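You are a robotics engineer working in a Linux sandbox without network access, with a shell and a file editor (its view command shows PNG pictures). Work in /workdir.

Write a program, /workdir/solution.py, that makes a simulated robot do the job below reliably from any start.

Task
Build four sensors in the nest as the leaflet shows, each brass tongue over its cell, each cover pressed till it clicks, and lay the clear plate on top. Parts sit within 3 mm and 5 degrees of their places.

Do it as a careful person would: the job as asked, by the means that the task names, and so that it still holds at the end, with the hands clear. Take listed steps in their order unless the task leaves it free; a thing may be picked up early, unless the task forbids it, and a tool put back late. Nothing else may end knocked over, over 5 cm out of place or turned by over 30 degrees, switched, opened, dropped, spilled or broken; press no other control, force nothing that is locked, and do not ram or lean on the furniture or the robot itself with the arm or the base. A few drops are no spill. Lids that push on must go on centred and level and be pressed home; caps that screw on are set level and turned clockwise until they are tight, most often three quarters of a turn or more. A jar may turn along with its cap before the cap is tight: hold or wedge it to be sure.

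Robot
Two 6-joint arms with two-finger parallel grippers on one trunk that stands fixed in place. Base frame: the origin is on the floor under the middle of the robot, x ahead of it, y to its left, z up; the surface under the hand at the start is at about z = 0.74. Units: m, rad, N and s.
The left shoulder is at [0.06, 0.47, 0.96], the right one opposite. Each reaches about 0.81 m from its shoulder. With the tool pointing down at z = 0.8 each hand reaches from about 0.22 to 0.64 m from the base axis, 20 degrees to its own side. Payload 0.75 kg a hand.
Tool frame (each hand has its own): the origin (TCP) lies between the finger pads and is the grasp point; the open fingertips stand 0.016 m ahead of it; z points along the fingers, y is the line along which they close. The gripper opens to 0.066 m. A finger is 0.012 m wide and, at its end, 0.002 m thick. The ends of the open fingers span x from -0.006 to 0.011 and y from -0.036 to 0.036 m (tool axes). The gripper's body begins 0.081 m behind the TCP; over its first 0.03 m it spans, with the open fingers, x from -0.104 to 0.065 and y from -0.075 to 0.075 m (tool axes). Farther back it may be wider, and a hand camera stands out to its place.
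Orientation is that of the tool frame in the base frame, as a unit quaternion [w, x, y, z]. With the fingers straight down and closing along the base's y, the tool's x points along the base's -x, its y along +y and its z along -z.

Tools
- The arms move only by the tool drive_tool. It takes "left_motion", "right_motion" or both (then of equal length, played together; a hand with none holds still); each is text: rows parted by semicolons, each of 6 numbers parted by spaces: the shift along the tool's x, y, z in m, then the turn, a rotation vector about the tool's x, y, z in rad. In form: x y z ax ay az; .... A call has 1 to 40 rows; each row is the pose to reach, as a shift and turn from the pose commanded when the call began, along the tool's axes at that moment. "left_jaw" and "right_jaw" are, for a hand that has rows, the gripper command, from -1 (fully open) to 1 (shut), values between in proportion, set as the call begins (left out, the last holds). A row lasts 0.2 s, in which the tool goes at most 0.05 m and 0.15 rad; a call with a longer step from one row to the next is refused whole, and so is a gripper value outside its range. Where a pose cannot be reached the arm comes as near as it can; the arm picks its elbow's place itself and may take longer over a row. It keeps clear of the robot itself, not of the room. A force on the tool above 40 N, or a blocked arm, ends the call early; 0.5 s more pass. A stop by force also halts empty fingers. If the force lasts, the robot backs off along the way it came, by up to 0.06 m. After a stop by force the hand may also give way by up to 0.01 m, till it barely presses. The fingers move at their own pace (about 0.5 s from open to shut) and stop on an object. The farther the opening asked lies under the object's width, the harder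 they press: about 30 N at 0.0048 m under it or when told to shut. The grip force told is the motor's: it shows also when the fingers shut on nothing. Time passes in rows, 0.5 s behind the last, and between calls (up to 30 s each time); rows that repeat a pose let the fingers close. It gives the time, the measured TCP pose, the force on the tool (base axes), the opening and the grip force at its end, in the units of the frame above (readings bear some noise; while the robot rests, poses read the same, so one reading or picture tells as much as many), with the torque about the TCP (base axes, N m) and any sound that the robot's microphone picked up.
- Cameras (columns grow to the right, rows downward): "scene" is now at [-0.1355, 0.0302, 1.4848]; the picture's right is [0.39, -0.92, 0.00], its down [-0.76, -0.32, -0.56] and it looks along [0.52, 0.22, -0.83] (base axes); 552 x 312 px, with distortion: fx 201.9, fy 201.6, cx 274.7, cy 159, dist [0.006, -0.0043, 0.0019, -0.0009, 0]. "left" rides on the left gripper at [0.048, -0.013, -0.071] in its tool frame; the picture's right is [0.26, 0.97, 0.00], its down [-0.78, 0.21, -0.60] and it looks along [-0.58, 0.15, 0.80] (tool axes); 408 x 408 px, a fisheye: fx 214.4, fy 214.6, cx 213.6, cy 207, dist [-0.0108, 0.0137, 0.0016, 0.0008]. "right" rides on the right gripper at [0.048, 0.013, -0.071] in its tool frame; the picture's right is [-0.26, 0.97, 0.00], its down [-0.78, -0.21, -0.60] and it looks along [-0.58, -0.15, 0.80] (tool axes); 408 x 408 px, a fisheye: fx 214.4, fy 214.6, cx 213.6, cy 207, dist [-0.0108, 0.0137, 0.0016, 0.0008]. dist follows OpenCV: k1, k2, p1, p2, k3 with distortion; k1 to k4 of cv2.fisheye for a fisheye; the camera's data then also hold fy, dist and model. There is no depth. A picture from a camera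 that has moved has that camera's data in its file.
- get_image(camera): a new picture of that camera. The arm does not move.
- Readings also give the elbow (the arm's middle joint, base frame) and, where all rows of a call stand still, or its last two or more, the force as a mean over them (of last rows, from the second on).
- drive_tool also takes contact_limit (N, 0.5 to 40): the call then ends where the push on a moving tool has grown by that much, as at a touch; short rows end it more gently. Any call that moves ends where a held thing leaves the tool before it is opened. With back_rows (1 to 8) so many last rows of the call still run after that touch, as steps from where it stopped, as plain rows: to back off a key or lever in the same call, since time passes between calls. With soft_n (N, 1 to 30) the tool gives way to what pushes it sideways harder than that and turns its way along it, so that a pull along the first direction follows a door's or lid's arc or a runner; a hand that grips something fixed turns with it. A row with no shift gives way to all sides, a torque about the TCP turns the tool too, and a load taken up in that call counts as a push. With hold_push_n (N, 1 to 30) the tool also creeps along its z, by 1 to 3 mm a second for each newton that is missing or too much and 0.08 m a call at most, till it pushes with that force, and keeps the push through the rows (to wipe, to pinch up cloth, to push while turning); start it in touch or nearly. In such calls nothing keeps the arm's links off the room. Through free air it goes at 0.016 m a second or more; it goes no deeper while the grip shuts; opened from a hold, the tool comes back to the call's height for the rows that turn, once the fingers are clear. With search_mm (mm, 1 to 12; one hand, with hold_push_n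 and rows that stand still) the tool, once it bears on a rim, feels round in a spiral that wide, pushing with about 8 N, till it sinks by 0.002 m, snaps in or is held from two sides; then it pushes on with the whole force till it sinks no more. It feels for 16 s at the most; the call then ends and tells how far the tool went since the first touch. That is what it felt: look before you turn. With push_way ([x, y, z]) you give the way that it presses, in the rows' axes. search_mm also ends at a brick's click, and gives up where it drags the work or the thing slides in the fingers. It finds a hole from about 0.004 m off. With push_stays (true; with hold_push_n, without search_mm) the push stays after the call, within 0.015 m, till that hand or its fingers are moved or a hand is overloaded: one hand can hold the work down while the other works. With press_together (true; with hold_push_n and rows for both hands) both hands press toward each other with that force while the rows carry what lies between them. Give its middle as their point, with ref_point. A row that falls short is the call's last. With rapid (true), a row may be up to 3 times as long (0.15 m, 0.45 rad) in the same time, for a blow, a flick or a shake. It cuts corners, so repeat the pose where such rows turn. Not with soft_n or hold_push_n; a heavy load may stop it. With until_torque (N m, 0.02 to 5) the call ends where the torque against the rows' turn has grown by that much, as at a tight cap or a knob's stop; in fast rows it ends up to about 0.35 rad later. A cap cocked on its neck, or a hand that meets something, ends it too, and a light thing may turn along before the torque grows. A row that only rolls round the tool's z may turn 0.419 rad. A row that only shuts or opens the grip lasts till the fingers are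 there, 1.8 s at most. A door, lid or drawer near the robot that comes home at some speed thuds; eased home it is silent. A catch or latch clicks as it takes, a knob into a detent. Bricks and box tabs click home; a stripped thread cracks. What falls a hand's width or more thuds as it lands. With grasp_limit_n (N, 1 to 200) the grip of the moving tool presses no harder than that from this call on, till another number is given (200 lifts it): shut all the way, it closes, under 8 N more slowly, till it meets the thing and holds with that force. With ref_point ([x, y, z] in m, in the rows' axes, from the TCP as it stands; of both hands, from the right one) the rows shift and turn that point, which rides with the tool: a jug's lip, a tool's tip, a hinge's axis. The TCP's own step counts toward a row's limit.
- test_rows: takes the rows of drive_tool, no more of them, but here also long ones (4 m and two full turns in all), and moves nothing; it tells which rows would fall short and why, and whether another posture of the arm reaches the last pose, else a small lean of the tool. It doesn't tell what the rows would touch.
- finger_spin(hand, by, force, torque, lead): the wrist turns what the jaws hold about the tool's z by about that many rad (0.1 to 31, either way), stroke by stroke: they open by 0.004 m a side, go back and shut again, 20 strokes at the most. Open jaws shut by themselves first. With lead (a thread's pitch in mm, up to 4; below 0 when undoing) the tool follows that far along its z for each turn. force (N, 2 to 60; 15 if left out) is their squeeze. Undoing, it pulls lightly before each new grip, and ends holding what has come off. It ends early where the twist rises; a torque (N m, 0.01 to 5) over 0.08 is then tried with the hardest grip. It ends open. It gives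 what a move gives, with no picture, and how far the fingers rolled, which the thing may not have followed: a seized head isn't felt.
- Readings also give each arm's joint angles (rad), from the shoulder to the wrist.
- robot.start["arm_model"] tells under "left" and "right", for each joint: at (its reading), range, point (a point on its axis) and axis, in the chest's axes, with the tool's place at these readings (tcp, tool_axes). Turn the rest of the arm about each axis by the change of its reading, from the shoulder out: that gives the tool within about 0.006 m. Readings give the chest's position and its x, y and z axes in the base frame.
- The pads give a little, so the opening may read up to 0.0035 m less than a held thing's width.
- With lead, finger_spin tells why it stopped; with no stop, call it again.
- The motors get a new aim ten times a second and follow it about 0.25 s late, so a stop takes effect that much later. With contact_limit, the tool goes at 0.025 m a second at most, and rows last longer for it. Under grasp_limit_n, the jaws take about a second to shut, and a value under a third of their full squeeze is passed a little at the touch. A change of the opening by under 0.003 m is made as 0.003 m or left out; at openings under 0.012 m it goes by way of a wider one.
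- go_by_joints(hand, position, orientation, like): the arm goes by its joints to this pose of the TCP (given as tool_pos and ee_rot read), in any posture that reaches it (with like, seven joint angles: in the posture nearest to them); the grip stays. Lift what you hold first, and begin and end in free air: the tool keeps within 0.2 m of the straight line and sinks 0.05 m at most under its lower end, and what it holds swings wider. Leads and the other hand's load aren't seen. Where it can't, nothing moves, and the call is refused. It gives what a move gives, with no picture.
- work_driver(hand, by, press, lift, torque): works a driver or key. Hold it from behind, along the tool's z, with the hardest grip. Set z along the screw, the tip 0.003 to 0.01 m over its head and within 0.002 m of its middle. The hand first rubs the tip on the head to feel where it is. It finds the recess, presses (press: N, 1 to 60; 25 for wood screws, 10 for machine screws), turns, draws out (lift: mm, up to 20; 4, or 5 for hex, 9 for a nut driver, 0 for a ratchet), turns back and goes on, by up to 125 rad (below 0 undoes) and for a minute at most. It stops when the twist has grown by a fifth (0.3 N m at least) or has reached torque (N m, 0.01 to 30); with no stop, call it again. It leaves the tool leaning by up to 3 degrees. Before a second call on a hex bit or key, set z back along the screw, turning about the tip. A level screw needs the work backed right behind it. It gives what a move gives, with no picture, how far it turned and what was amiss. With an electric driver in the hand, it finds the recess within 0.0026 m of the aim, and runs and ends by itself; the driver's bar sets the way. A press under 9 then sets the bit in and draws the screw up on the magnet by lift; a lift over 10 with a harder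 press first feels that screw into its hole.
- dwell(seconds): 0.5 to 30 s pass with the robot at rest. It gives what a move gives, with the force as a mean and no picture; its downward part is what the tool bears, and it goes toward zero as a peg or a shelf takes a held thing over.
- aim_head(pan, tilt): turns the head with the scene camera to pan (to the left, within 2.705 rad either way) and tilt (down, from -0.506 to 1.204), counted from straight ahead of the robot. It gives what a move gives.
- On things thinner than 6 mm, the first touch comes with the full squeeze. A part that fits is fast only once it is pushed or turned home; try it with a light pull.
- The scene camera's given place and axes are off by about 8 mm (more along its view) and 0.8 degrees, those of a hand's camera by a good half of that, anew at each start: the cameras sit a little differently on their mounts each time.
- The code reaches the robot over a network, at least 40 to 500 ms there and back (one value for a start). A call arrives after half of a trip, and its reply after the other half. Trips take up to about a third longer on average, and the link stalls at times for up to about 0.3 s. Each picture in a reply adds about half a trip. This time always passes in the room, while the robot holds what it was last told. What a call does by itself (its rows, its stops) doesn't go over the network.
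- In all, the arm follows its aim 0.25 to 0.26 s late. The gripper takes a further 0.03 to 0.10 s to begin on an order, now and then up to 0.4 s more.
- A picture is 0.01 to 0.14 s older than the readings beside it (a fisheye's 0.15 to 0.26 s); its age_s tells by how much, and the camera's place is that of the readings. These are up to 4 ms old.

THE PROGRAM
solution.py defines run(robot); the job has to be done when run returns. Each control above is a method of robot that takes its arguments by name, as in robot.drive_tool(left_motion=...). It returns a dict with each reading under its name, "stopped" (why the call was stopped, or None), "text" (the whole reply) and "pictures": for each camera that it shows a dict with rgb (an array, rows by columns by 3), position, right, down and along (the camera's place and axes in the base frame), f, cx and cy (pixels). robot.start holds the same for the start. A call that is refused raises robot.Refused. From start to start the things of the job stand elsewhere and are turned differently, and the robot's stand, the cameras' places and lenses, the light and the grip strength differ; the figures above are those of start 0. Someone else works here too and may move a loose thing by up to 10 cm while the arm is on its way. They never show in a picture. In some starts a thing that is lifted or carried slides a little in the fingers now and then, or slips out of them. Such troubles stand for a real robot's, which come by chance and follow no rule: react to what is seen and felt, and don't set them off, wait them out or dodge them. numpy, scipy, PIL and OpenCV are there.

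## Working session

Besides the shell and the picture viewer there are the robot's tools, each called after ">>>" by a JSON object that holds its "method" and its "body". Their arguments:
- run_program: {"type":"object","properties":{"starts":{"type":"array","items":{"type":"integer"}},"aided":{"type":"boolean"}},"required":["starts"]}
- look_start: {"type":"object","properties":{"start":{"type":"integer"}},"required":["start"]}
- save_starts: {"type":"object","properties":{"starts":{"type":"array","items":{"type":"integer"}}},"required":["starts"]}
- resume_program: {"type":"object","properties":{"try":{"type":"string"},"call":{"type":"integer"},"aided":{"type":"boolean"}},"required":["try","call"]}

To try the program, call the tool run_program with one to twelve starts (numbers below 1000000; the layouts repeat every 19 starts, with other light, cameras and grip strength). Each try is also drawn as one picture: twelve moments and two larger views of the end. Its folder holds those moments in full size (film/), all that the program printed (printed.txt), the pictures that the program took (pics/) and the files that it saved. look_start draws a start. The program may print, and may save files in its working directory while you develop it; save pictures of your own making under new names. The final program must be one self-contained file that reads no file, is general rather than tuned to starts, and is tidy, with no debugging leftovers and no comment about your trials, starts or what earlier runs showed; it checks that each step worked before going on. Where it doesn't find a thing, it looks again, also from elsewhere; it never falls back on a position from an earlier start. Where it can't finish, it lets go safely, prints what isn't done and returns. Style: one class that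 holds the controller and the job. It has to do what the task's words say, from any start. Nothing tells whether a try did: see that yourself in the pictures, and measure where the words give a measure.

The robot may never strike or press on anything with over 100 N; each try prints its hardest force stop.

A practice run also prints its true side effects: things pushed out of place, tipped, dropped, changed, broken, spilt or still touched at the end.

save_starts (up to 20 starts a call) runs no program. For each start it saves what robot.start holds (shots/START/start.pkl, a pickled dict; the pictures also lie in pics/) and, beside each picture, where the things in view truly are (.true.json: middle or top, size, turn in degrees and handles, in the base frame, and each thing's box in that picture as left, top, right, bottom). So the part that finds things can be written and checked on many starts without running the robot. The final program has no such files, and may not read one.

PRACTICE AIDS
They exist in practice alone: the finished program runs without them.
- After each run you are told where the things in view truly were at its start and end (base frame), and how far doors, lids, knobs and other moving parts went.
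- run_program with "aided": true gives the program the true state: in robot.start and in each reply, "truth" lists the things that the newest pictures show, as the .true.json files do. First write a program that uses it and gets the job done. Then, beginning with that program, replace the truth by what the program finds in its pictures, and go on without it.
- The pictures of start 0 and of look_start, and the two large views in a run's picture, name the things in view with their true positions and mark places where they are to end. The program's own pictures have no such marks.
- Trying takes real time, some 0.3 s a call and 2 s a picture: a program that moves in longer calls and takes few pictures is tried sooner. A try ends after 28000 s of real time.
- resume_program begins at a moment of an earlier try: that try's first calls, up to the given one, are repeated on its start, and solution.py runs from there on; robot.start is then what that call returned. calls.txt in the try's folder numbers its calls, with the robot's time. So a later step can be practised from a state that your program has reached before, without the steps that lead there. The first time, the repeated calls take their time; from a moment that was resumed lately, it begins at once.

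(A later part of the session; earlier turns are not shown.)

```bash
cd /workdir; ls; wc -l src/*.py
```

```text
dev
pics
runs
shots
solution.py
src
start0
tmp
  145 src/a_geom.py
  170 src/b_shape.py
  203 src/c_vis.py
  183 src/d_find.py
  148 src/e_plan.py
  313 src/f_ctl.py
  582 src/g_job.py
 1744 total
```

```bash
cd /workdir; cat src/d_find.py
```

```text
# ---------------------------------------------------------------- finding things by colour

MAT_HEIGHT = 0.75
CLEAR_SIGHT = np.array([-np.sin(0.22), 0, np.cos(0.22)])
SURVEY = ((0.46, 0.44, -1.57, 0), (0.46, 0.24, -1.57, 0), (0.46, 0.04, -1.57, 0),
          (0.58, 0.14, 0, 0), (0.58, 0.36, 0, 0), (0.36, 0.34, 0, 0), (0.35, 0.08, 0.4, 0))
CALIBRATION_VIEWS = ((0.2, -2.2, 0.1), (0.17, -1.0, 0.55), (0.17, 0.1, 0.0), (0.17, 1.1, 0.55), (0.2, 2.3, 0.1))
ALL_ROUND = ((0.2, -1.8, 0.0), (0.2, 0.0, 0.0), (0.2, 1.8, 0.0), (0.17, 0.0, 0.45))
CLOSE_VIEWS = ((0.12, 1.6, 0.35), (0.12, -1.6, 0.35), (0.12, 0.0, 0.6))


def whiten(cov):
    return np.linalg.inv(np.linalg.cholesky(cov))


def red_marks(view, z):
    """The middles of the red patches on the plane at height z that are as large as the nest's arrows."""
    r, g, b = np.moveaxis(cv2.GaussianBlur(view.rgb.astype(np.float32), (0, 0), 0.8), -1, 0)
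    red = (r - 2 * g + b > 0.1 * (r + g + b) + 6) & (r > 1.25 * g) & (r > b) & view.free
    marks = []
    for outline in cv2.findContours(red.astype(np.uint8), cv2.RETR_EXTERNAL, cv2.CHAIN_APPROX_NONE)[0]:
        points = on_plane(view, outline[:, 0], z)
        moments = cv2.moments((points[:, :2] / MM).astype(np.float32))
        if 50 < moments["m00"] < 450 and norm(points - view.T[:3, 3]).max() < 0.42:
            marks.append((moments["m00"], np.array([moments["m10"], moments["m01"], 0]) / moments["m00"] * MM + z * UP))
    return [middle for _, middle in sorted(marks, key=lambda m: -m[0])[:6]]


MAT, WOOD, GREEN, BRASS, GREY, BLACK, GLARE = range(7)
HUES = np.array([[-0.55, 0.0], [0.25, -0.38], [-0.55, -0.62], [0.2, -0.95], [0.0, 0.02]], np.float32)


def colour_classes(rgb):
    """Each pixel's colour class, after balancing the picture's cast and brightness on the mat."""
    smooth = cv2.GaussianBlur(rgb.astype(np.float32), (0, 0), 0.8) + 6
    hue, light = np.log(smooth[..., ::2] / smooth[..., 1:2]), smooth[..., 1]
    teal = (hue[..., 0] < -0.25) & (hue[..., 1] - hue[..., 0] > 0.25) & (light > 50)
    level = 150
    if teal.sum() > 1000:
        hue, level = hue + np.clip(HUES[MAT] - np.median(hue[teal], 0), -0.15, 0.15) * (0.6, 1), np.median(light[teal])
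    classes = norm(hue[..., None, :] - HUES).argmin(-1).astype(np.uint8)
    classes[(light < 0.6 * level) & ((classes == GREY) | (light < 0.22 * level))] = BLACK
    classes[smooth.min(-1) > 215] = GLARE
    return classes


def patch(x0, x1, y0, y1, z, *colours):
    """Points on a top face, with the colour classes that it may show."""
    points = grid((0.5, 0.25), (0.5, 0.25)) * (x1 - x0, y1 - y0) + ((x0 + x1) / 2, (y0 + y1) / 2)
    return ring(points, z) * MM, colours


# For each kind of part: how many there are; the height at which it usually rests over the mat; the
# step and the reach of a search; the turn after which it looks the same and the step of the turns
# tried; the blob that betrays it (height, inner and outer radius, worth of each colour class); its paint.
KINDS = dict(
    plate=Record(sure=0.33, count=1, rest=8 * MM, grain=3 * MM, reach=9 * MM, period=180, turn=3,
                 blob=(30, 12, 30, {BLACK: 1}),
                 paint=[patch(-8, 8, -8, 8, 34, BLACK), patch(24, 100, -30, 30, 12, MAT, GREY, WOOD, GLARE),
                        patch(-100, -24, -30, 30, 12, MAT, GREY, WOOD, GLARE)]),
    shell=Record(sure=0.33, count=4, rest=0, grain=4 * MM, reach=24 * MM, period=360, turn=10,
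                 blob=(8, 15, 50, {BLACK: 1, GREY: 0.6, BRASS: 1}),
                 paint=[patch(-21, -14, -3.5, 3.5, FLOOR, BRASS, WOOD, GLARE), patch(7, 22, -8, 8, FLOOR, BLACK, GREY),
                        patch(-7, -2, -11, 11, FLOOR, BLACK, GREY)]),
    cover=Record(sure=0.55, count=4, rest=0, grain=4 * MM, reach=24 * MM, period=180, turn=10,
                 blob=(11, 15, 46, {GREY: 1, GLARE: 0.9, BLACK: 0.7}),
                 paint=[patch(x - 6, x + 6, -11, 11, 12, GREY, GLARE, BLACK) for x in (-19, 19)]),
    module=Record(sure=0.3, count=4, rest=0, grain=2.2 * MM, reach=11 * MM, period=360, turn=15,
                  blob=(5, 12, 28, {GREEN: 1.6, BRASS: 1, GLARE: 0.5, GREY: 0.2}),
                  paint=[patch(-10, 10, y - 0.5, y + 0.5, 5.1, GREEN, GLARE) for y in (-9.3, 9.3)]
                  + [patch(-25, -14, -1, 1, 6, BRASS, WOOD, GLARE)]),
    cell=Record(sure=0.5, count=4, rest=8 * MM, grain=2 * MM, reach=10 * MM, period=1, turn=1,
                blob=(12, 10, 21, {GREY: 1, GLARE: 1, BLACK: 1, WOOD: 0.9}),
                paint=[patch(-7, 7, -7, 7, 5, GREY, GLARE, BLACK, WOOD)]))

MAP_STEP = 2 * MM
MAP = np.stack(np.meshgrid(np.arange(0.2, 0.76, MAP_STEP), np.arange(-0.64, 0.64, MAP_STEP), indexing="ij"), -1)
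LEVEL = [np.eye(4)]
TILTS, SLIGHT_TILTS = ([about(2, way) @ about(0, angle * DEG) @ about(2, -way)
                        for angle in angles for way in np.arange(8) * np.pi / 4] for angles in ((22, 45), (3, 9)))


def sharpness(view, points):
    """How finely a view shows a level surface at these points, in pixels per square mm."""
    way = view.T[:3, 3] - points
    upright = way[..., 2] / norm(way)
    return (view.focal[0] * MM / norm(way)) ** 2 * upright * (upright > 0.45) * is_free(view, project(view, points))


def colour_map(views, z):
    """The share of each colour class on the level plane at height z; all zero where no view shows it."""
    points = np.dstack([MAP, np.full(MAP.shape[:2], z)])
    shares = np.zeros(MAP.shape[:2] + (GLARE + 1,), np.float32)
    for view in views:
        fine = sharpness(view, points)
        classes = sample(view.colours, project(view, points), cv2.INTER_NEAREST)
        shares += np.eye(GLARE + 1, dtype=np.float32)[classes] * (fine ** 2 * (fine > 0.2))[..., None]
    return shares / np.maximum(shares.sum(-1, keepdims=True), 1e-9)


def map_cell(points):
    cells = np.round((points[..., :2] - MAP[0, 0]) / MAP_STEP).astype(int)
    return tuple(np.clip(cells[..., k], 0, MAP.shape[k] - 1) for k in (0, 1))


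def map_outline(solids):
    """The map's cells over which these solids stand."""
    mask = np.zeros(MAP.shape[:2], np.uint8)
    for solid in solids:
        cells = np.round((solid.corners[:, :2] - MAP[0, 0]) / MAP_STEP)[:, ::-1].astype(np.int32)
        cv2.fillConvexPoly(mask, cv2.convexHull(cells), 1)
    return mask > 0


def map_distance(mask):
    """Each cell's distance from the masked ones."""
    return cv2.distanceTransform((~mask).astype(np.uint8), cv2.DIST_L2, 5) * MAP_STEP


def mat_outline(shares):
    """The map's cells inside the mat's edge."""
    teal = cv2.morphologyEx((shares[..., MAT] > 0.6).astype(np.uint8), cv2.MORPH_OPEN, np.ones((7, 7), np.uint8))
    box = cv2.boxPoints(cv2.minAreaRect(cv2.findNonZero(teal)))
    return cv2.fillConvexPoly(np.zeros_like(teal), np.round(box).astype(np.int32), 1) > 0


def blobs(views, kind, ground, allowed):
    """The places where the colours hint at a part of this kind, the likeliest first."""
    height, inner, outer, worth = KINDS[kind].blob
    value = colour_map(views, ground + height * MM) @ np.array([worth.get(c, 0) for c in range(GLARE + 1)], np.float32)
    distance = norm(grid((outer + 4, 2), (outer + 4, 2))).reshape(2 * round(outer / 2 + 2) + 1, -1)
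    core, halo = distance <= inner, np.abs(distance - outer) <= 4
    response = cv2.filter2D(value * allowed, -1, core / core.sum()) - 0.8 * cv2.filter2D(value * allowed, -1, halo / halo.sum())
    places = []
    while response.max() > 0.15 and len(places) < 14:
        place = MAP[np.unravel_index(response.argmax(), response.shape)]
        places.append(np.r_[place, ground + height * MM])
        response[norm(MAP - place) < outer * MM] = 0
    return places


def paint_match(views, kind, T):
    """The share of a part's patches that show their colours."""
    shares = []
    for points, colours in KINDS[kind].paint:
        pixels = [(view, project(view, apply(T, points))) for view in views]
        seen = np.concatenate([sample(view.colours, p, cv2.INTER_NEAREST)[is_free(view, p)] for view, p in pixels])
        shares.append(np.isin(seen, colours).mean() if len(seen) else 0.7)
    return np.mean(shares)


def judged(result, views, kind):
    """Weighs a fit's score by the part's colours, and lowers it if the part is only seen edge on."""
    facing = max(unit(view.T[:3, 3] - result.T[:3, 3]) @ result.T[:3, 2] for view in views)
    result.score *= (0.3 + 0.7 * paint_match(views, kind, result.T)) * np.clip(facing / 0.55, 0, 1) ** 2
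    return result


def identify(views, kind, place, ground, tilts):
    """The best fit of a part of this kind round a place, in the views that show it best."""
    traits, shape = KINDS[kind], SHAPES[kind]
    around = place + ring(circle(traits.blob[2] * 0.7 * MM, sides=8), 0)
    worth = [sharpness(view, around).mean() * (sharpness(view, around) > 0).mean() ** 2 for view in views]
    views = [views[k] for k in np.argsort(worth)[::-1][:3] if worth[k] > 0.3 * max(worth)]
    upright = tilts is LEVEL
    middle = pose(-UP * (place[2] - ground - traits.rest))
    poses = [pose(place) @ tilt @ about(2, yaw * DEG) @ middle for tilt in tilts
             for yaw in np.arange(0, traits.period, traits.turn * (1 if upright else 1.5))]
    cov = spread(10 * MM, 6 * MM, 0.02 if upright else 0.3, 0.2)
    fits = []
    for view in views[:2 if upright else 1]:
        sight = place - view.T[:3, 3]
        steps = grid((traits.reach, traits.grain), (traits.reach, traits.grain), (10 * MM * (norm(sight) < 0.17), 10 * MM))
        shifts = steps * (1, 1, 0) + steps[:, 2:] * sight / sight[2]
        blur = round(0.55 * traits.grain * view.focal[0] / norm(sight) * 2) / 2
        for T in search(view, shape, poses, shifts, blur, 2 if upright else 6):
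            T = fit([view], shape, T, cov, (2 * blur + 2, 2 * blur + 1, blur + 2, 3)).T
            along = grid((16 * MM, 2 * MM)) * unit(T[:3, 3] - view.T[:3, 3])
            T = pose(along[sum(sweep(other, shape, T, along, 2.0) for other in views).argmax()]) @ T
            fits.append(judged(fit(views, shape, T, cov, (6, 4, 3, 2, 2), slack=2 * MM), views, kind))
    return best_of(fits)
```

```bash
cd /workdir; cat src/a_geom.py src/b_shape.py src/c_vis.py
```

```text
"""Builds four sensors in the nest as the leaflet shows and lays the clear plate on top.

The arms' readings are several degrees off, so all fine work is done by sight: outline models of
the parts are fitted to the hand cameras' pictures, and a held part is steered relative to the seat
that shows in the same picture. Poses are 4 x 4 matrices; units are m, rad, N and s.
"""
from contextlib import suppress
from functools import lru_cache
from types import SimpleNamespace as Record

import cv2
import numpy as np
from scipy.optimize import least_squares
from scipy.spatial.transform import Rotation

MM = 0.001
DEG = np.pi / 180
UP = np.array([0.0, 0.0, 1.0])


# ---------------------------------------------------------------- poses

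def pose(place=(0, 0, 0), turn=(0, 0, 0)):
    """The pose with this place and this rotation vector or matrix."""
    T = np.eye(4)
    T[:3, :3] = turn if np.ndim(turn) == 2 else cv2.Rodrigues(np.array(turn, float))[0]
    T[:3, 3] = place
    return T


def about(axis, angle):
    """A turn about the x, y or z axis (0, 1, 2)."""
    T, a, b = np.eye(4), (axis + 1) % 3, (axis + 2) % 3
    T[a, a] = T[b, b] = np.cos(angle)
    T[b, a] = np.sin(angle)
    T[a, b] = -T[b, a]
    return T


def flat(x, y, z, yaw=0.0):
    return pose((x, y, z)) @ about(2, yaw)


def raised(T, height):
    return pose(UP * height) @ T


def inverse(T):
    return pose(-T[:3, 3] @ T[:3, :3], T[:3, :3].T)


def apply(T, points):
    return np.asarray(points) @ T[:3, :3].T + T[:3, 3]


def change(start, end):
    """The shift and rotation vector that lead from one pose to another, in the first one's axes."""
    T = inverse(start) @ end
    return np.r_[T[:3, 3], Rotation.from_matrix(T[:3, :3]).as_rotvec()]


def changed(T, step):
    return T @ pose(step[:3], step[3:])


def yaw_of(T):
    return np.arctan2(T[1, 0] - T[0, 1], T[0, 0] + T[1, 1])


def slope_of(T):
    return np.arccos(np.clip(T[2, 2], -1, 1))


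def levelled(T):
    return flat(*T[:3, 3], yaw_of(T))


def nearest_half_turn(T, like):
    """Of the two poses of a thing that looks the same turned by half, the one more like another."""
    return T if T[:3, 0] @ like[:3, 0] > 0 else T @ about(2, np.pi)


def norm(v):
    return np.linalg.norm(v, axis=-1)


def unit(v):
    return v / np.maximum(norm(v), 1e-12)[..., None]


# ---------------------------------------------------------------- the arms' kinematics

UPPER_ARM = np.array([0.05955, 0.0, 0.3])
FOREARM = 0.3
HAND = 0.1997
FLANGE = about(1, np.pi / 2)
DOWN = about(1, np.pi)
WRIST_REACH = 0.600
JOINT_LOW = np.array([-2.9, -1.7, 0.3, -2.0, 0.3, -2.97])
JOINT_HIGH = np.array([2.9, 1.15, 2.9, 2.0, 2.12, 2.97])


def tool_pose(arm, q):
    T = pose(arm.shoulder) @ about(2, arm.side * q[0]) @ about(1, q[1]) @ pose(UPPER_ARM)
    T = T @ about(1, q[2] - np.pi / 2) @ pose((FOREARM, 0, 0))
    T = T @ about(0, arm.side * q[3]) @ about(1, q[4]) @ about(0, arm.side * q[5])
    return T @ pose((HAND, 0, 0)) @ FLANGE


def joints_for(arm, T):
    """Joint angles (elbow up) for one tool pose or a stack of them; beyond reach the elbow is straight."""
    wrist = T[..., :3, 3] - HAND * T[..., :3, 2] - arm.shoulder
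    d, upper = norm(wrist), norm(UPPER_ARM)
    heading = np.arctan2(wrist[..., 1], wrist[..., 0])
    rise = np.arcsin(wrist[..., 2] / d)
    first = rise + np.arccos(np.clip((upper ** 2 + d ** 2 - FOREARM ** 2) / (2 * upper * d), -1, 1))
    second = rise - np.arccos(np.clip((FOREARM ** 2 + d ** 2 - upper ** 2) / (2 * FOREARM * d), -1, 1))
    lift = np.arctan2(UPPER_ARM[2], UPPER_ARM[0]) - first
    along = np.stack([np.cos(heading) * np.cos(second), np.sin(heading) * np.cos(second), np.sin(second)], -1)
    across = np.stack([-np.sin(heading), np.cos(heading), 0 * heading], -1)
    M = np.stack([along, across, np.cross(along, across)], -2) @ T[..., :3, :3] @ FLANGE[:3, :3].T
    return np.stack([arm.side * heading, lift, np.pi / 2 - second - lift,
                     arm.side * np.arctan2(M[..., 1, 0], -M[..., 2, 0]), np.arccos(np.clip(M[..., 0, 0], -1, 1)),
                     arm.side * np.arctan2(M[..., 0, 1], M[..., 0, 2])], -1)


def stretch(arm, T):
    """The distance from the shoulder to the wrist."""
    return norm(T[..., :3, 3] - HAND * T[..., :3, 2] - arm.shoulder)


def reachable(arm, T, spare=0.0):
    q = joints_for(arm, T) - arm.offset
    bend = q[..., 2] - np.arctan2(UPPER_ARM[0], UPPER_ARM[2])
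    span = (norm(UPPER_ARM) + FOREARM) * np.cos(bend / 2)
    within = ((q > JOINT_LOW + 10 * spare) & (q < JOINT_HIGH - 10 * spare)).all(-1)
    return within & (np.maximum(span, stretch(arm, T)) < WRIST_REACH - spare)


def jacobian(arm, q, point):
    """How each joint shifts a point of the tool (rows 0 to 2) and turns it (rows 3 to 5), in base axes."""
    T = tool_pose(arm, q) @ pose(point)
    J = np.array([change(T, tool_pose(arm, q + step) @ pose(point)) for step in np.eye(6) * 1e-5]).T * 1e5
    return np.vstack([T[:3, :3] @ J[:3], T[:3, :3] @ J[3:]])


# ---------------------------------------------------------------- shapes (given in mm)
# A shape is a set of convex solids and of points along their edges. Each point knows the way its
# edge runs, the two faces that meet there, how well it shows as an outline (rim) and as an inner
# edge (crease), and, if that is known, how the colour changes across it going outward (tint).

RED, GOLD, SHINY, DARK = (-0.7, 0.7, 0.3), (-0.7, -0.2, 0.9), (-0.8, -0.3, 0.4), (0.4, 0.4, 0.4)
FIELDS = ("at", "way", "face", "other", "out", "rim", "crease", "length", "tint")


def oblong(x0, x1, y0, y1, radius=0.0):
    corners = np.array([[x1, y1], [x0, y1], [x0, y0], [x1, y0]], float)
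    if not radius:
        return corners
    centres = corners - radius * np.sign(corners - corners.mean(0))
    angles = (np.arange(4)[:, None] + np.linspace(0, 1, 5)) * np.pi / 2
    return (centres[:, None] + radius * np.stack([np.cos(angles), np.sin(angles)], -1)).reshape(-1, 2)


def circle(radius, x=0.0, sides=24):
    angles = np.arange(sides) * 2 * np.pi / sides
    return radius * (1 + 3.3 / sides ** 2) * np.c_[np.cos(angles), np.sin(angles)] + (x, 0)


def ring(outline, z):
    return np.c_[outline, np.full(len(outline), z)]


def edge_points(start, end, face, other, rim, crease, tint, spacing):
    length = norm(end - start)
    count = np.maximum(1, np.round(length / (spacing * MM))).astype(int)
    i = np.repeat(np.arange(len(start)), count)
    share = (np.arange(len(i)) - np.repeat(np.cumsum(count) - count, count) + 0.5) / count[i]
    return Record(at=start[i] + (end - start)[i] * share[:, None], way=unit(end - start)[i], face=face[i],
                  other=other[i], out=unit(face + other)[i], rim=np.full(len(i), float(rim)),
                  crease=(crease * np.ones(len(start)))[i], length=(length / count)[i],
                  tint=np.tile(np.array(tint, float), (len(i), 1)), solids=[])


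def loft(rings, T=np.eye(4), rim=1.0, crease=0.5, tint=(0, 0, 0), spacing=2.0):
    """The convex solid between two rings of corners."""
    V = np.array([apply(T, r * MM) for r in rings])
    W = np.roll(V, -1, 1)
    sides = unit(np.cross(W[1] - V[0], V[1] - W[0]))
    bottom, top = (np.tile(sign * unit(np.cross(V[k], W[k]).sum(0)), (len(sides), 1)) for k, sign in ((0, -1), (1, 1)))
    face, other = np.vstack([bottom, sides, sides]), np.vstack([sides, top, np.roll(sides, 1, 0)])
    shape = edge_points(np.vstack([V[0], V[1], V[0]]), np.vstack([W[0], W[1], V[1]]), face, other,
                        rim, ((face * other).sum(1) < 0.8) * crease * rim, tint, spacing)
    normals, corners = np.vstack([sides, bottom[:1], top[:1]]), V.reshape(-1, 3)
    shape.solids = [Record(planes=np.c_[normals, -(corners @ normals.T).max(0)], corners=corners)]
    return shape


def prism(outline, z0, z1, T=np.eye(4), **look):
    return loft([ring(outline, z0), ring(outline, z1)], T, **look)


def mark(outline, z, T=np.eye(4), rim=2.0, tint=(0, 0, 0)):
    """A flat, coloured patch on a top face."""
    corners, up = apply(T, ring(outline, z + 0.1) * MM), np.tile(T[:3, 2], (len(outline), 1))
    shape = edge_points(corners, np.roll(corners, -1, 0), up, up, rim, rim, tint, 2.0)
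    shape.out = np.cross(shape.way, T[:3, 2])
    return shape


def joined(shapes):
    return Record(solids=sum((s.solids for s in shapes), []),
                  **{name: np.concatenate([getattr(s, name) for s in shapes]) for name in FIELDS})


def moved_solids(solids, T):
    back = inverse(T)
    return [Record(planes=s.planes @ back, corners=apply(T, s.corners)) for s in solids]


def moved(shape, T):
    copy = Record(**vars(shape))
    copy.at, copy.solids = apply(T, shape.at), moved_solids(shape.solids, T)
    for name in ("way", "face", "other", "out"):
        setattr(copy, name, getattr(shape, name) @ T[:3, :3].T)
    return copy


def brackets(half_x, half_y, thick, leg, z0, z1, T, rim):
    """Four L-shaped walls round the corners of a pocket."""
    walls = []
    for a, b in oblong(-1, 1, -1, 1):
        for along_x, along_y in ((leg, 0), (0, leg)):
            xs = sorted((a * (half_x - along_x), a * (half_x + thick)))
            ys = sorted((b * (half_y - along_y), b * (half_y + thick)))
            walls.append(prism(oblong(*xs, *ys), z0, z1, T, rim=rim))
    return walls


NEST_HEIGHT = 14 * MM
PIN_X, PIN_HEIGHT = 103 * MM, 42 * MM
POCKETS = [flat(x * 47.5 * MM, y * 33.4 * MM, 0, (1 - y) * np.pi / 2) for x, y in ((-1, 1), (1, 1), (-1, -1), (1, -1))]
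ARROW = np.array([[3.9, 24.5], [3.9, 36.2], [9.3, 36.2], [0, 48.4], [-9.3, 36.2], [-3.9, 36.2], [-3.9, 24.5]])
ARROW_MIDDLE = np.array([0, 35.9 * MM, 0])
LEDGE, FLOOR, CELL_X, MODULE_X = 7.0, 9.7, -17.7, 15.15


def nest_shape():
    slab = prism(oblong(-119.7, 119.7, -84.3, 84.3), -14, 0, crease=1.0, spacing=3.0)
    slab.rim, slab.crease = (weight * (slab.at[:, 2] > -0.1 * MM) for weight in (slab.rim, slab.crease))
    pieces = [slab] + [prism(circle(3.9, side * PIN_X / MM, 12), 0, 40.5, rim=0.5) for side in (-1, 1)]
    for pocket in POCKETS:
        pieces += [mark(ARROW, 0, pocket, tint=RED)] + brackets(37.7, 18.55, 2.4, 14, 0, 5, pocket, 0.5)
    return joined(pieces)


def shell_shape():
    pieces = [prism(oblong(-36.35, 36.35, -17.05, 17.05, 7.8), 0, LEDGE, crease=0.3),
              prism(oblong(-33.6, 33.6, -14.8, 14.8, 5.3), LEDGE, FLOOR, rim=0.3),
              mark(circle(7.15, CELL_X), FLOOR, tint=SHINY), prism(oblong(-8.9, 8.9, 17, 21.4), 1, 6.7, rim=0.3)]
    pieces += [prism(oblong(13.1, 15.1, -3.1, 3.1), FLOOR, FLOOR + 3, flat(CELL_X * MM, 0, 0, angle * DEG), rim=0.5)
               for angle in (45, 135, 225, 315)]
    pieces += brackets(12.15, 11.05, 1.7, 5.7, FLOOR, FLOOR + 3, pose((MODULE_X * MM, 0, 0)), 0.5)
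    stem = pose((0, 18.6 * MM, 6 * MM)) @ about(0, 0.347 - np.pi / 2)
    pieces += [prism(circle(radius, sides=12), z0, z1, stem, rim=rim, crease=0)
               for radius, z0, z1, rim in ((6.75, 2, 22.7, 0.7), (6.35, 22.7, 30, 0.3), (3.5, 30, 40.7, 0.7))]
    return joined(pieces)


def cell_shape():
    disc = prism(circle(12.15), 0, 5, crease=1.0)
    disc.rim *= np.where(disc.at[:, 2] > 0.1 * MM, 1.0, 0.3)
    return joined([disc])


def module_shape():
    return joined([prism(oblong(-13.25, 13.25, -11.7, 11.7), 3.5, 5.1, crease=0), prism(oblong(-11, 11, -10, 10), 0, 3.5, rim=0.1),
                   prism(oblong(-0.8, 9.1, -7, 7), 5.1, 7.65), prism(oblong(-28.1, -8, -3.05, 3.05), 5.4, 6, crease=0, tint=GOLD)])


def cover_shape():
    return joined([prism(oblong(-36.55, 36.55, -17.2, 17.2, 7.7), 0, 12, crease=0.7), mark(circle(1.9, sides=8), 12, tint=DARK)])


def plate_shape():
    sheet = prism(oblong(-114, 114, -39.9, 39.9), 0, 12, crease=1.0, spacing=4.0)
    holes = [mark(circle(5.1, side * PIN_X / MM, 12), 12, rim=1.0) for side in (-1, 1)]
    return joined([sheet, prism(circle(14.7), 12, 34.7, rim=2.0, crease=0.15)] + holes)


TIP = np.array([3.1 * MM, 0, 16 * MM])


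@lru_cache(64)
def finger_shape(gap):
    """Both fingers, in tool axes."""
    pieces = []
    for side in (1, -1):
        half = gap / MM / 2
        rings = [np.array([[x1, side * (half + outer), z], [x0, side * (half + outer), z],
                           [x0, side * (half + inner), z], [x1, side * (half + inner), z]])[::side]
                 for x0, x1, inner, outer, z in ((-23.3, 19.8, 5.7, 28.1, -44), (-1.7, 7.9, 0.15, 1.9, 15.75))]
        finger = loft(rings, crease=0, tint=DARK, spacing=1.5)
        finger.rim *= finger.at[:, 2] > -40 * MM
        root = prism(oblong(-27, 27, *sorted((side * (half + 3.5), side * (half + 31.5)))), -81, -45, rim=0, spacing=5)
        pieces += [finger, root]
    return joined(pieces)


SHAPES = dict(nest=nest_shape(), shell=shell_shape(), cell=cell_shape(), module=module_shape(),
              cover=cover_shape(), plate=plate_shape())
GRIPPER_BODY = joined([prism(oblong(*across), *along, spacing=5) for across, along in (
    ((-38, 42, -68, 68), (-115, -78)), ((38, 64, -26, 26), (-88, -63)), ((-106, -38, -44, 44), (-137, -96)))])
BODY_IN_VIEW = prism(oblong(-200, -60, -150, 150), -50, -42, spacing=100)


# ---------------------------------------------------------------- fitting shapes to pictures
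# A view is a hand camera's picture with the camera's pose T, the picture's colour gradients and a
# mask (free) of the pixels that the gripper itself doesn't cover.

CONTRAST = np.array([[1 / 3, 1 / 3, 1 / 3], [1.5, -1.5, 0], [0.75, 0.75, -1.5]], np.float32)


def make_view(picture):
    view = Record(rgb=picture["rgb"], focal=np.array([picture["f"], picture["fy"]]),
                  centre=np.array([picture["cx"], picture["cy"]]), bend=np.array(picture["dist"]), T=np.eye(4))
    smooth = cv2.GaussianBlur(view.rgb.astype(np.float32), (0, 0), 0.6)
    view.slopes = [cv2.Sobel(smooth, cv2.CV_32F, 1 - k, k, scale=1 / 8) for k in (0, 1)]
    rows, columns = np.indices(view.rgb.shape[:2])
    view.lit = np.hypot(columns - view.centre[0], rows - view.centre[1]) < 1.11 * view.focal[0]
    view.free, view.blurred, view.colours = view.lit, {}, colour_classes(view.rgb)
    return view


def to_pixels(view, points):
    """Where points given in the camera's axes show in its fisheye picture."""
    radius = np.maximum(norm(points[..., :2]), 1e-12)
    angle = np.arctan2(radius, points[..., 2])
    scale = angle * np.polyval([*view.bend[::-1], 1], angle ** 2) / radius
    return points[..., :2] * scale[..., None] * view.focal + view.centre


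def project(view, points):
    return to_pixels(view, apply(inverse(view.T), points))


def on_plane(view, pixels, z):
    """Where the rays through these pixels meet the level plane at height z."""
    way = (np.asarray(pixels, float) - view.centre) / view.focal
    angle = bent = norm(way)
    for _ in range(8):
        angle = bent / np.polyval([*view.bend[::-1], 1], np.minimum(angle, 1.2) ** 2)
    rays = np.concatenate([unit(way) * np.sin(angle)[..., None], np.cos(angle)[..., None]], -1) @ view.T[:3, :3].T
    return view.T[:3, 3] + rays * ((z - view.T[2, 3]) / np.minimum(rays[..., 2:], -0.02))


def sample(image, pixels, how=cv2.INTER_LINEAR):
    pixels = np.asarray(pixels, np.float32)
    grid = pixels.reshape(-1, pixels.shape[-2], 2)
    return cv2.remap(image, grid, None, how).reshape(pixels.shape[:-1] + image.shape[2:])


def is_free(view, pixels):
    return sample(view.free.astype(np.uint8), pixels, cv2.INTER_NEAREST) > 0


def silhouette(view, solids, margin):
    """The mask of the pixels that these solids cover, widened by some pixels."""
    mask = np.zeros(view.free.shape, np.uint8)
    for solid in solids:
        points = apply(inverse(view.T), solid.corners)
        hull = cv2.convexHull((points[:, :2] / np.maximum(points[:, 2:], 2 * MM)).astype(np.float32))[:, 0]
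        rays = unit(ring(hull, 1.0))
        outline = rays[:, None] + (np.roll(rays, -1, 0) - rays)[:, None] * np.linspace(0, 1, 12)[:, None]
        cv2.fillPoly(mask, [np.round(to_pixels(view, outline.reshape(-1, 3))).astype(np.int32)], 1)
    return cv2.dilate(mask, cv2.getStructuringElement(cv2.MORPH_ELLIPSE, (2 * margin + 1,) * 2)) > 0


def hidden(points, eye, solids):
    """Which points the solids hide from the eye."""
    covered = np.zeros(len(points), bool)
    distance, way = norm(eye - points), unit(eye - points)
    for solid in solids:
        middle = solid.corners.mean(0)
        near = np.flatnonzero(way @ unit(eye - middle) > np.sqrt(max(
            1 - (norm(solid.corners - middle).max() / norm(eye - middle)) ** 2, 0)) - 1e-4)
        height = points[near] @ solid.planes[:, :3].T + solid.planes[:, 3] + 0.05 * MM
        rate = way[near] @ solid.planes[:, :3].T
        meets = -height / np.where(np.abs(rate) < 1e-9, 1e-9, rate)
        enters = np.where(rate < 0, meets, 0).max(1, initial=0)
        leaves = np.minimum(np.where(rate >= 0, meets, 9).min(1), distance[near])
        covered[near] |= leaves - enters > 0.4 * MM
    return covered


def edges_in_view(view, shape, T, others=()):
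    """The indices and weights of the shape's edge points that should show."""
    eye = apply(inverse(T), view.T[:3, 3])
    first, second = (((eye - shape.at) * face).sum(1) > 0 for face in (shape.face, shape.other))
    weight = np.where(first != second, shape.rim, (first & second) * shape.crease)
    i = np.flatnonzero(weight > 0)
    i = i[is_free(view, project(view, apply(T, shape.at[i])))]
    i = i[~hidden(shape.at[i], eye, shape.solids)]
    i = i[~hidden(apply(T, shape.at[i]), view.T[:3, 3], others)]
    return i, weight[i]


def edge_pixels(view, shape, T, i):
    """Each edge point's pixel, outward normal there, length in pixels, and how its pixel moves with it."""
    seen = inverse(view.T) @ T
    points = apply(seen, shape.at[i])
    pixels = to_pixels(view, points)
    rate = (to_pixels(view, points[:, None] + 1e-5 * seen[:3, :3].T) - pixels[:, None]) * 1e5
    along, outward = (np.einsum("ni,nij->nj", way[i], rate) for way in (shape.way, shape.out))
    normal = unit(along)[:, ::-1] * (-1, 1)
    normal *= np.where((normal * outward).sum(1) < 0, -1, 1)[:, None]
    return pixels, normal, norm(along) * shape.length[i], rate


def edge_strength(slopes, pixels, normal, tint, how):
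    """How strong an edge across the normal each pixel shows, and how well it runs the right way."""
    right, down = (sample(slope, pixels, how) for slope in slopes)
    across = right * normal[..., :1] + down * normal[..., 1:]
    size, askew = norm(across @ CONTRAST.T), norm((down * normal[..., :1] - right * normal[..., 1:]) @ CONTRAST.T)
    strength = np.where(tint.any(-1), np.maximum((across * tint).sum(-1), 0), size)
    return strength, size ** 2 / (size ** 2 + 2 * askew ** 2 + 1e-6)


def match_edges(view, shape, T, i, reach):
    """How far along its normal each point finds its edge, how clear that is, and how the pose moves it."""
    pixels, normal, length, rate = edge_pixels(view, shape, T, i)
    steps = np.arange(-reach - 0.5, reach + 0.75, 0.5)
    strength, aligned = edge_strength(view.slopes, pixels[:, None] + steps[:, None] * normal[:, None],
                                      normal[:, None], shape.tint[i, None], cv2.INTER_CUBIC)
    before, here, after = strength[:, :-2], strength[:, 1:-1], strength[:, 2:]
    clear = here / (here + 6) * aligned[:, 1:-1] * (here >= before) * (here > after) * (here > 1.5)
    best = np.arange(len(i)), (clear * np.exp(-(steps[1:-1] / reach) ** 2)).argmax(1)
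    curve = np.minimum(before[best] - 2 * here[best] + after[best], -1e-6)
    offset = steps[best[1] + 1] + 0.25 * np.clip((before[best] - after[best]) / curve, -1, 1)
    pull = np.einsum("nij,nj->ni", rate, normal)
    return offset, clear[best], np.minimum(length, 4) / 3, np.c_[pull, np.cross(shape.at[i], pull)]


def spread(shift, lift, tilt, yaw):
    """The covariance of a pose with these deviations along and about its level and upright axes."""
    return np.diag(np.array([shift, shift, lift, tilt, tilt, yaw]) ** 2)


def fit(views, shape, T, cov, reaches=(4, 3, 2, 2), expected=None, others=(), slack=0.0):
    """Refines the pose T, expected with covariance cov; each camera may be off by slack."""
    expected, prior, size = T if expected is None else expected, np.linalg.inv(cov), 6 + 3 * len(views)
    for turn, reach in enumerate(reaches):
        if turn in (0, 2):
            shown = [edges_in_view(view, shape, T, others) for view in views]
            if sum(len(i) for i, _ in shown) < 8:
                return Record(T=T, cov=cov, score=0.0, amount=0.0)
            shifts = np.zeros(size - 6)
        rows = []
        for k, (view, (i, weight)) in enumerate(zip(views, shown)):
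            if len(i):
                own = slice(3 * k, 3 * k + 3)
                offset, clear, share, rate = match_edges(view, shape, T @ pose(shifts[own]), i, reach)
                extra = np.zeros((len(i), size - 6))
                extra[:, own] = rate[:, :3]
                rows.append(np.c_[offset, clear, share * weight, rate, extra])
        offset, clear, weight, *_ = (table := np.vstack(rows)).T
        J, step = table[:, 3:], np.zeros(size)
        hold = np.eye(size) / max(slack, 1e-7) ** 2
        hold[:6, :6] = prior
        for k in range(5):
            trust = weight * clear / (1 + ((offset - J @ step) / max(0.5, reach / (1.5 + k))) ** 2) ** 2
            trust = trust / max(0.5, reach / 4) ** 2
            system = J.T @ (J * trust[:, None]) + hold
            step = np.linalg.solve(system, J.T @ (trust * offset) - hold @ np.r_[change(expected, T), shifts])
        T, shifts = changed(T, step[:6]), shifts + step[6:]
    score = (weight * clear * np.exp(-(offset - J @ step) ** 2 / 0.8)).sum() / weight.sum()
    return Record(T=T, cov=np.linalg.inv(system)[:6, :6], score=score, amount=weight.sum())


def grid(*axes):
    """All combinations of (half range, step) along some axes."""
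    ticks = [np.arange(-round(half / step), round(half / step) + 1) * step for half, step in axes]
    return np.stack(np.meshgrid(*ticks), -1).reshape(-1, len(axes))


def sweep(view, shape, T, shifts, blur, others=()):
    """The edge strength under the shape's outline for each of these shifts (in base axes) of its pose."""
    i, weight = edges_in_view(view, shape, T, others)
    if len(i) < 8:
        return np.zeros(len(shifts))
    if blur not in view.blurred:
        view.blurred[blur] = [cv2.GaussianBlur(s * view.free[..., None], (0, 0), blur) * (1 + blur) for s in view.slopes]
    _, normal, length, _ = edge_pixels(view, shape, T, i)
    total = np.cumsum(weight * np.minimum(length, 4))
    pick = np.searchsorted(total, (np.arange(100) + 0.5) / 100 * total[-1])
    pixels = project(view, apply(T, shape.at[i[pick]]) + shifts[:, None])
    strength, aligned = edge_strength(view.blurred[blur], pixels, normal[pick], shape.tint[i[pick]], cv2.INTER_LINEAR)
    return (strength / (strength + 10) * aligned).mean(1)


def search(view, shape, poses, shifts, blur=1.5, keep=3, others=()):
    """The few best, clearly different, among all these poses with all these shifts."""
    scores = np.array([sweep(view, shape, T, shifts, blur, others) for T in poses])
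    marks, found, outlines = shape.at[::max(1, len(shape.at) // 12)], [], []
    for k in np.argsort(-scores.ravel())[:200]:
        T = pose(shifts[k % len(shifts)]) @ poses[k // len(shifts)]
        outline = project(view, apply(T, marks))
        if all(norm(outline - other).mean() > 2.5 * blur for other in outlines):
            found.append(T)
            outlines.append(outline)
            if len(found) == keep:
                break
    return found


def best_of(fits):
    return max(fits, key=lambda result: result.score, default=Record(score=0.0, amount=0.0))
```

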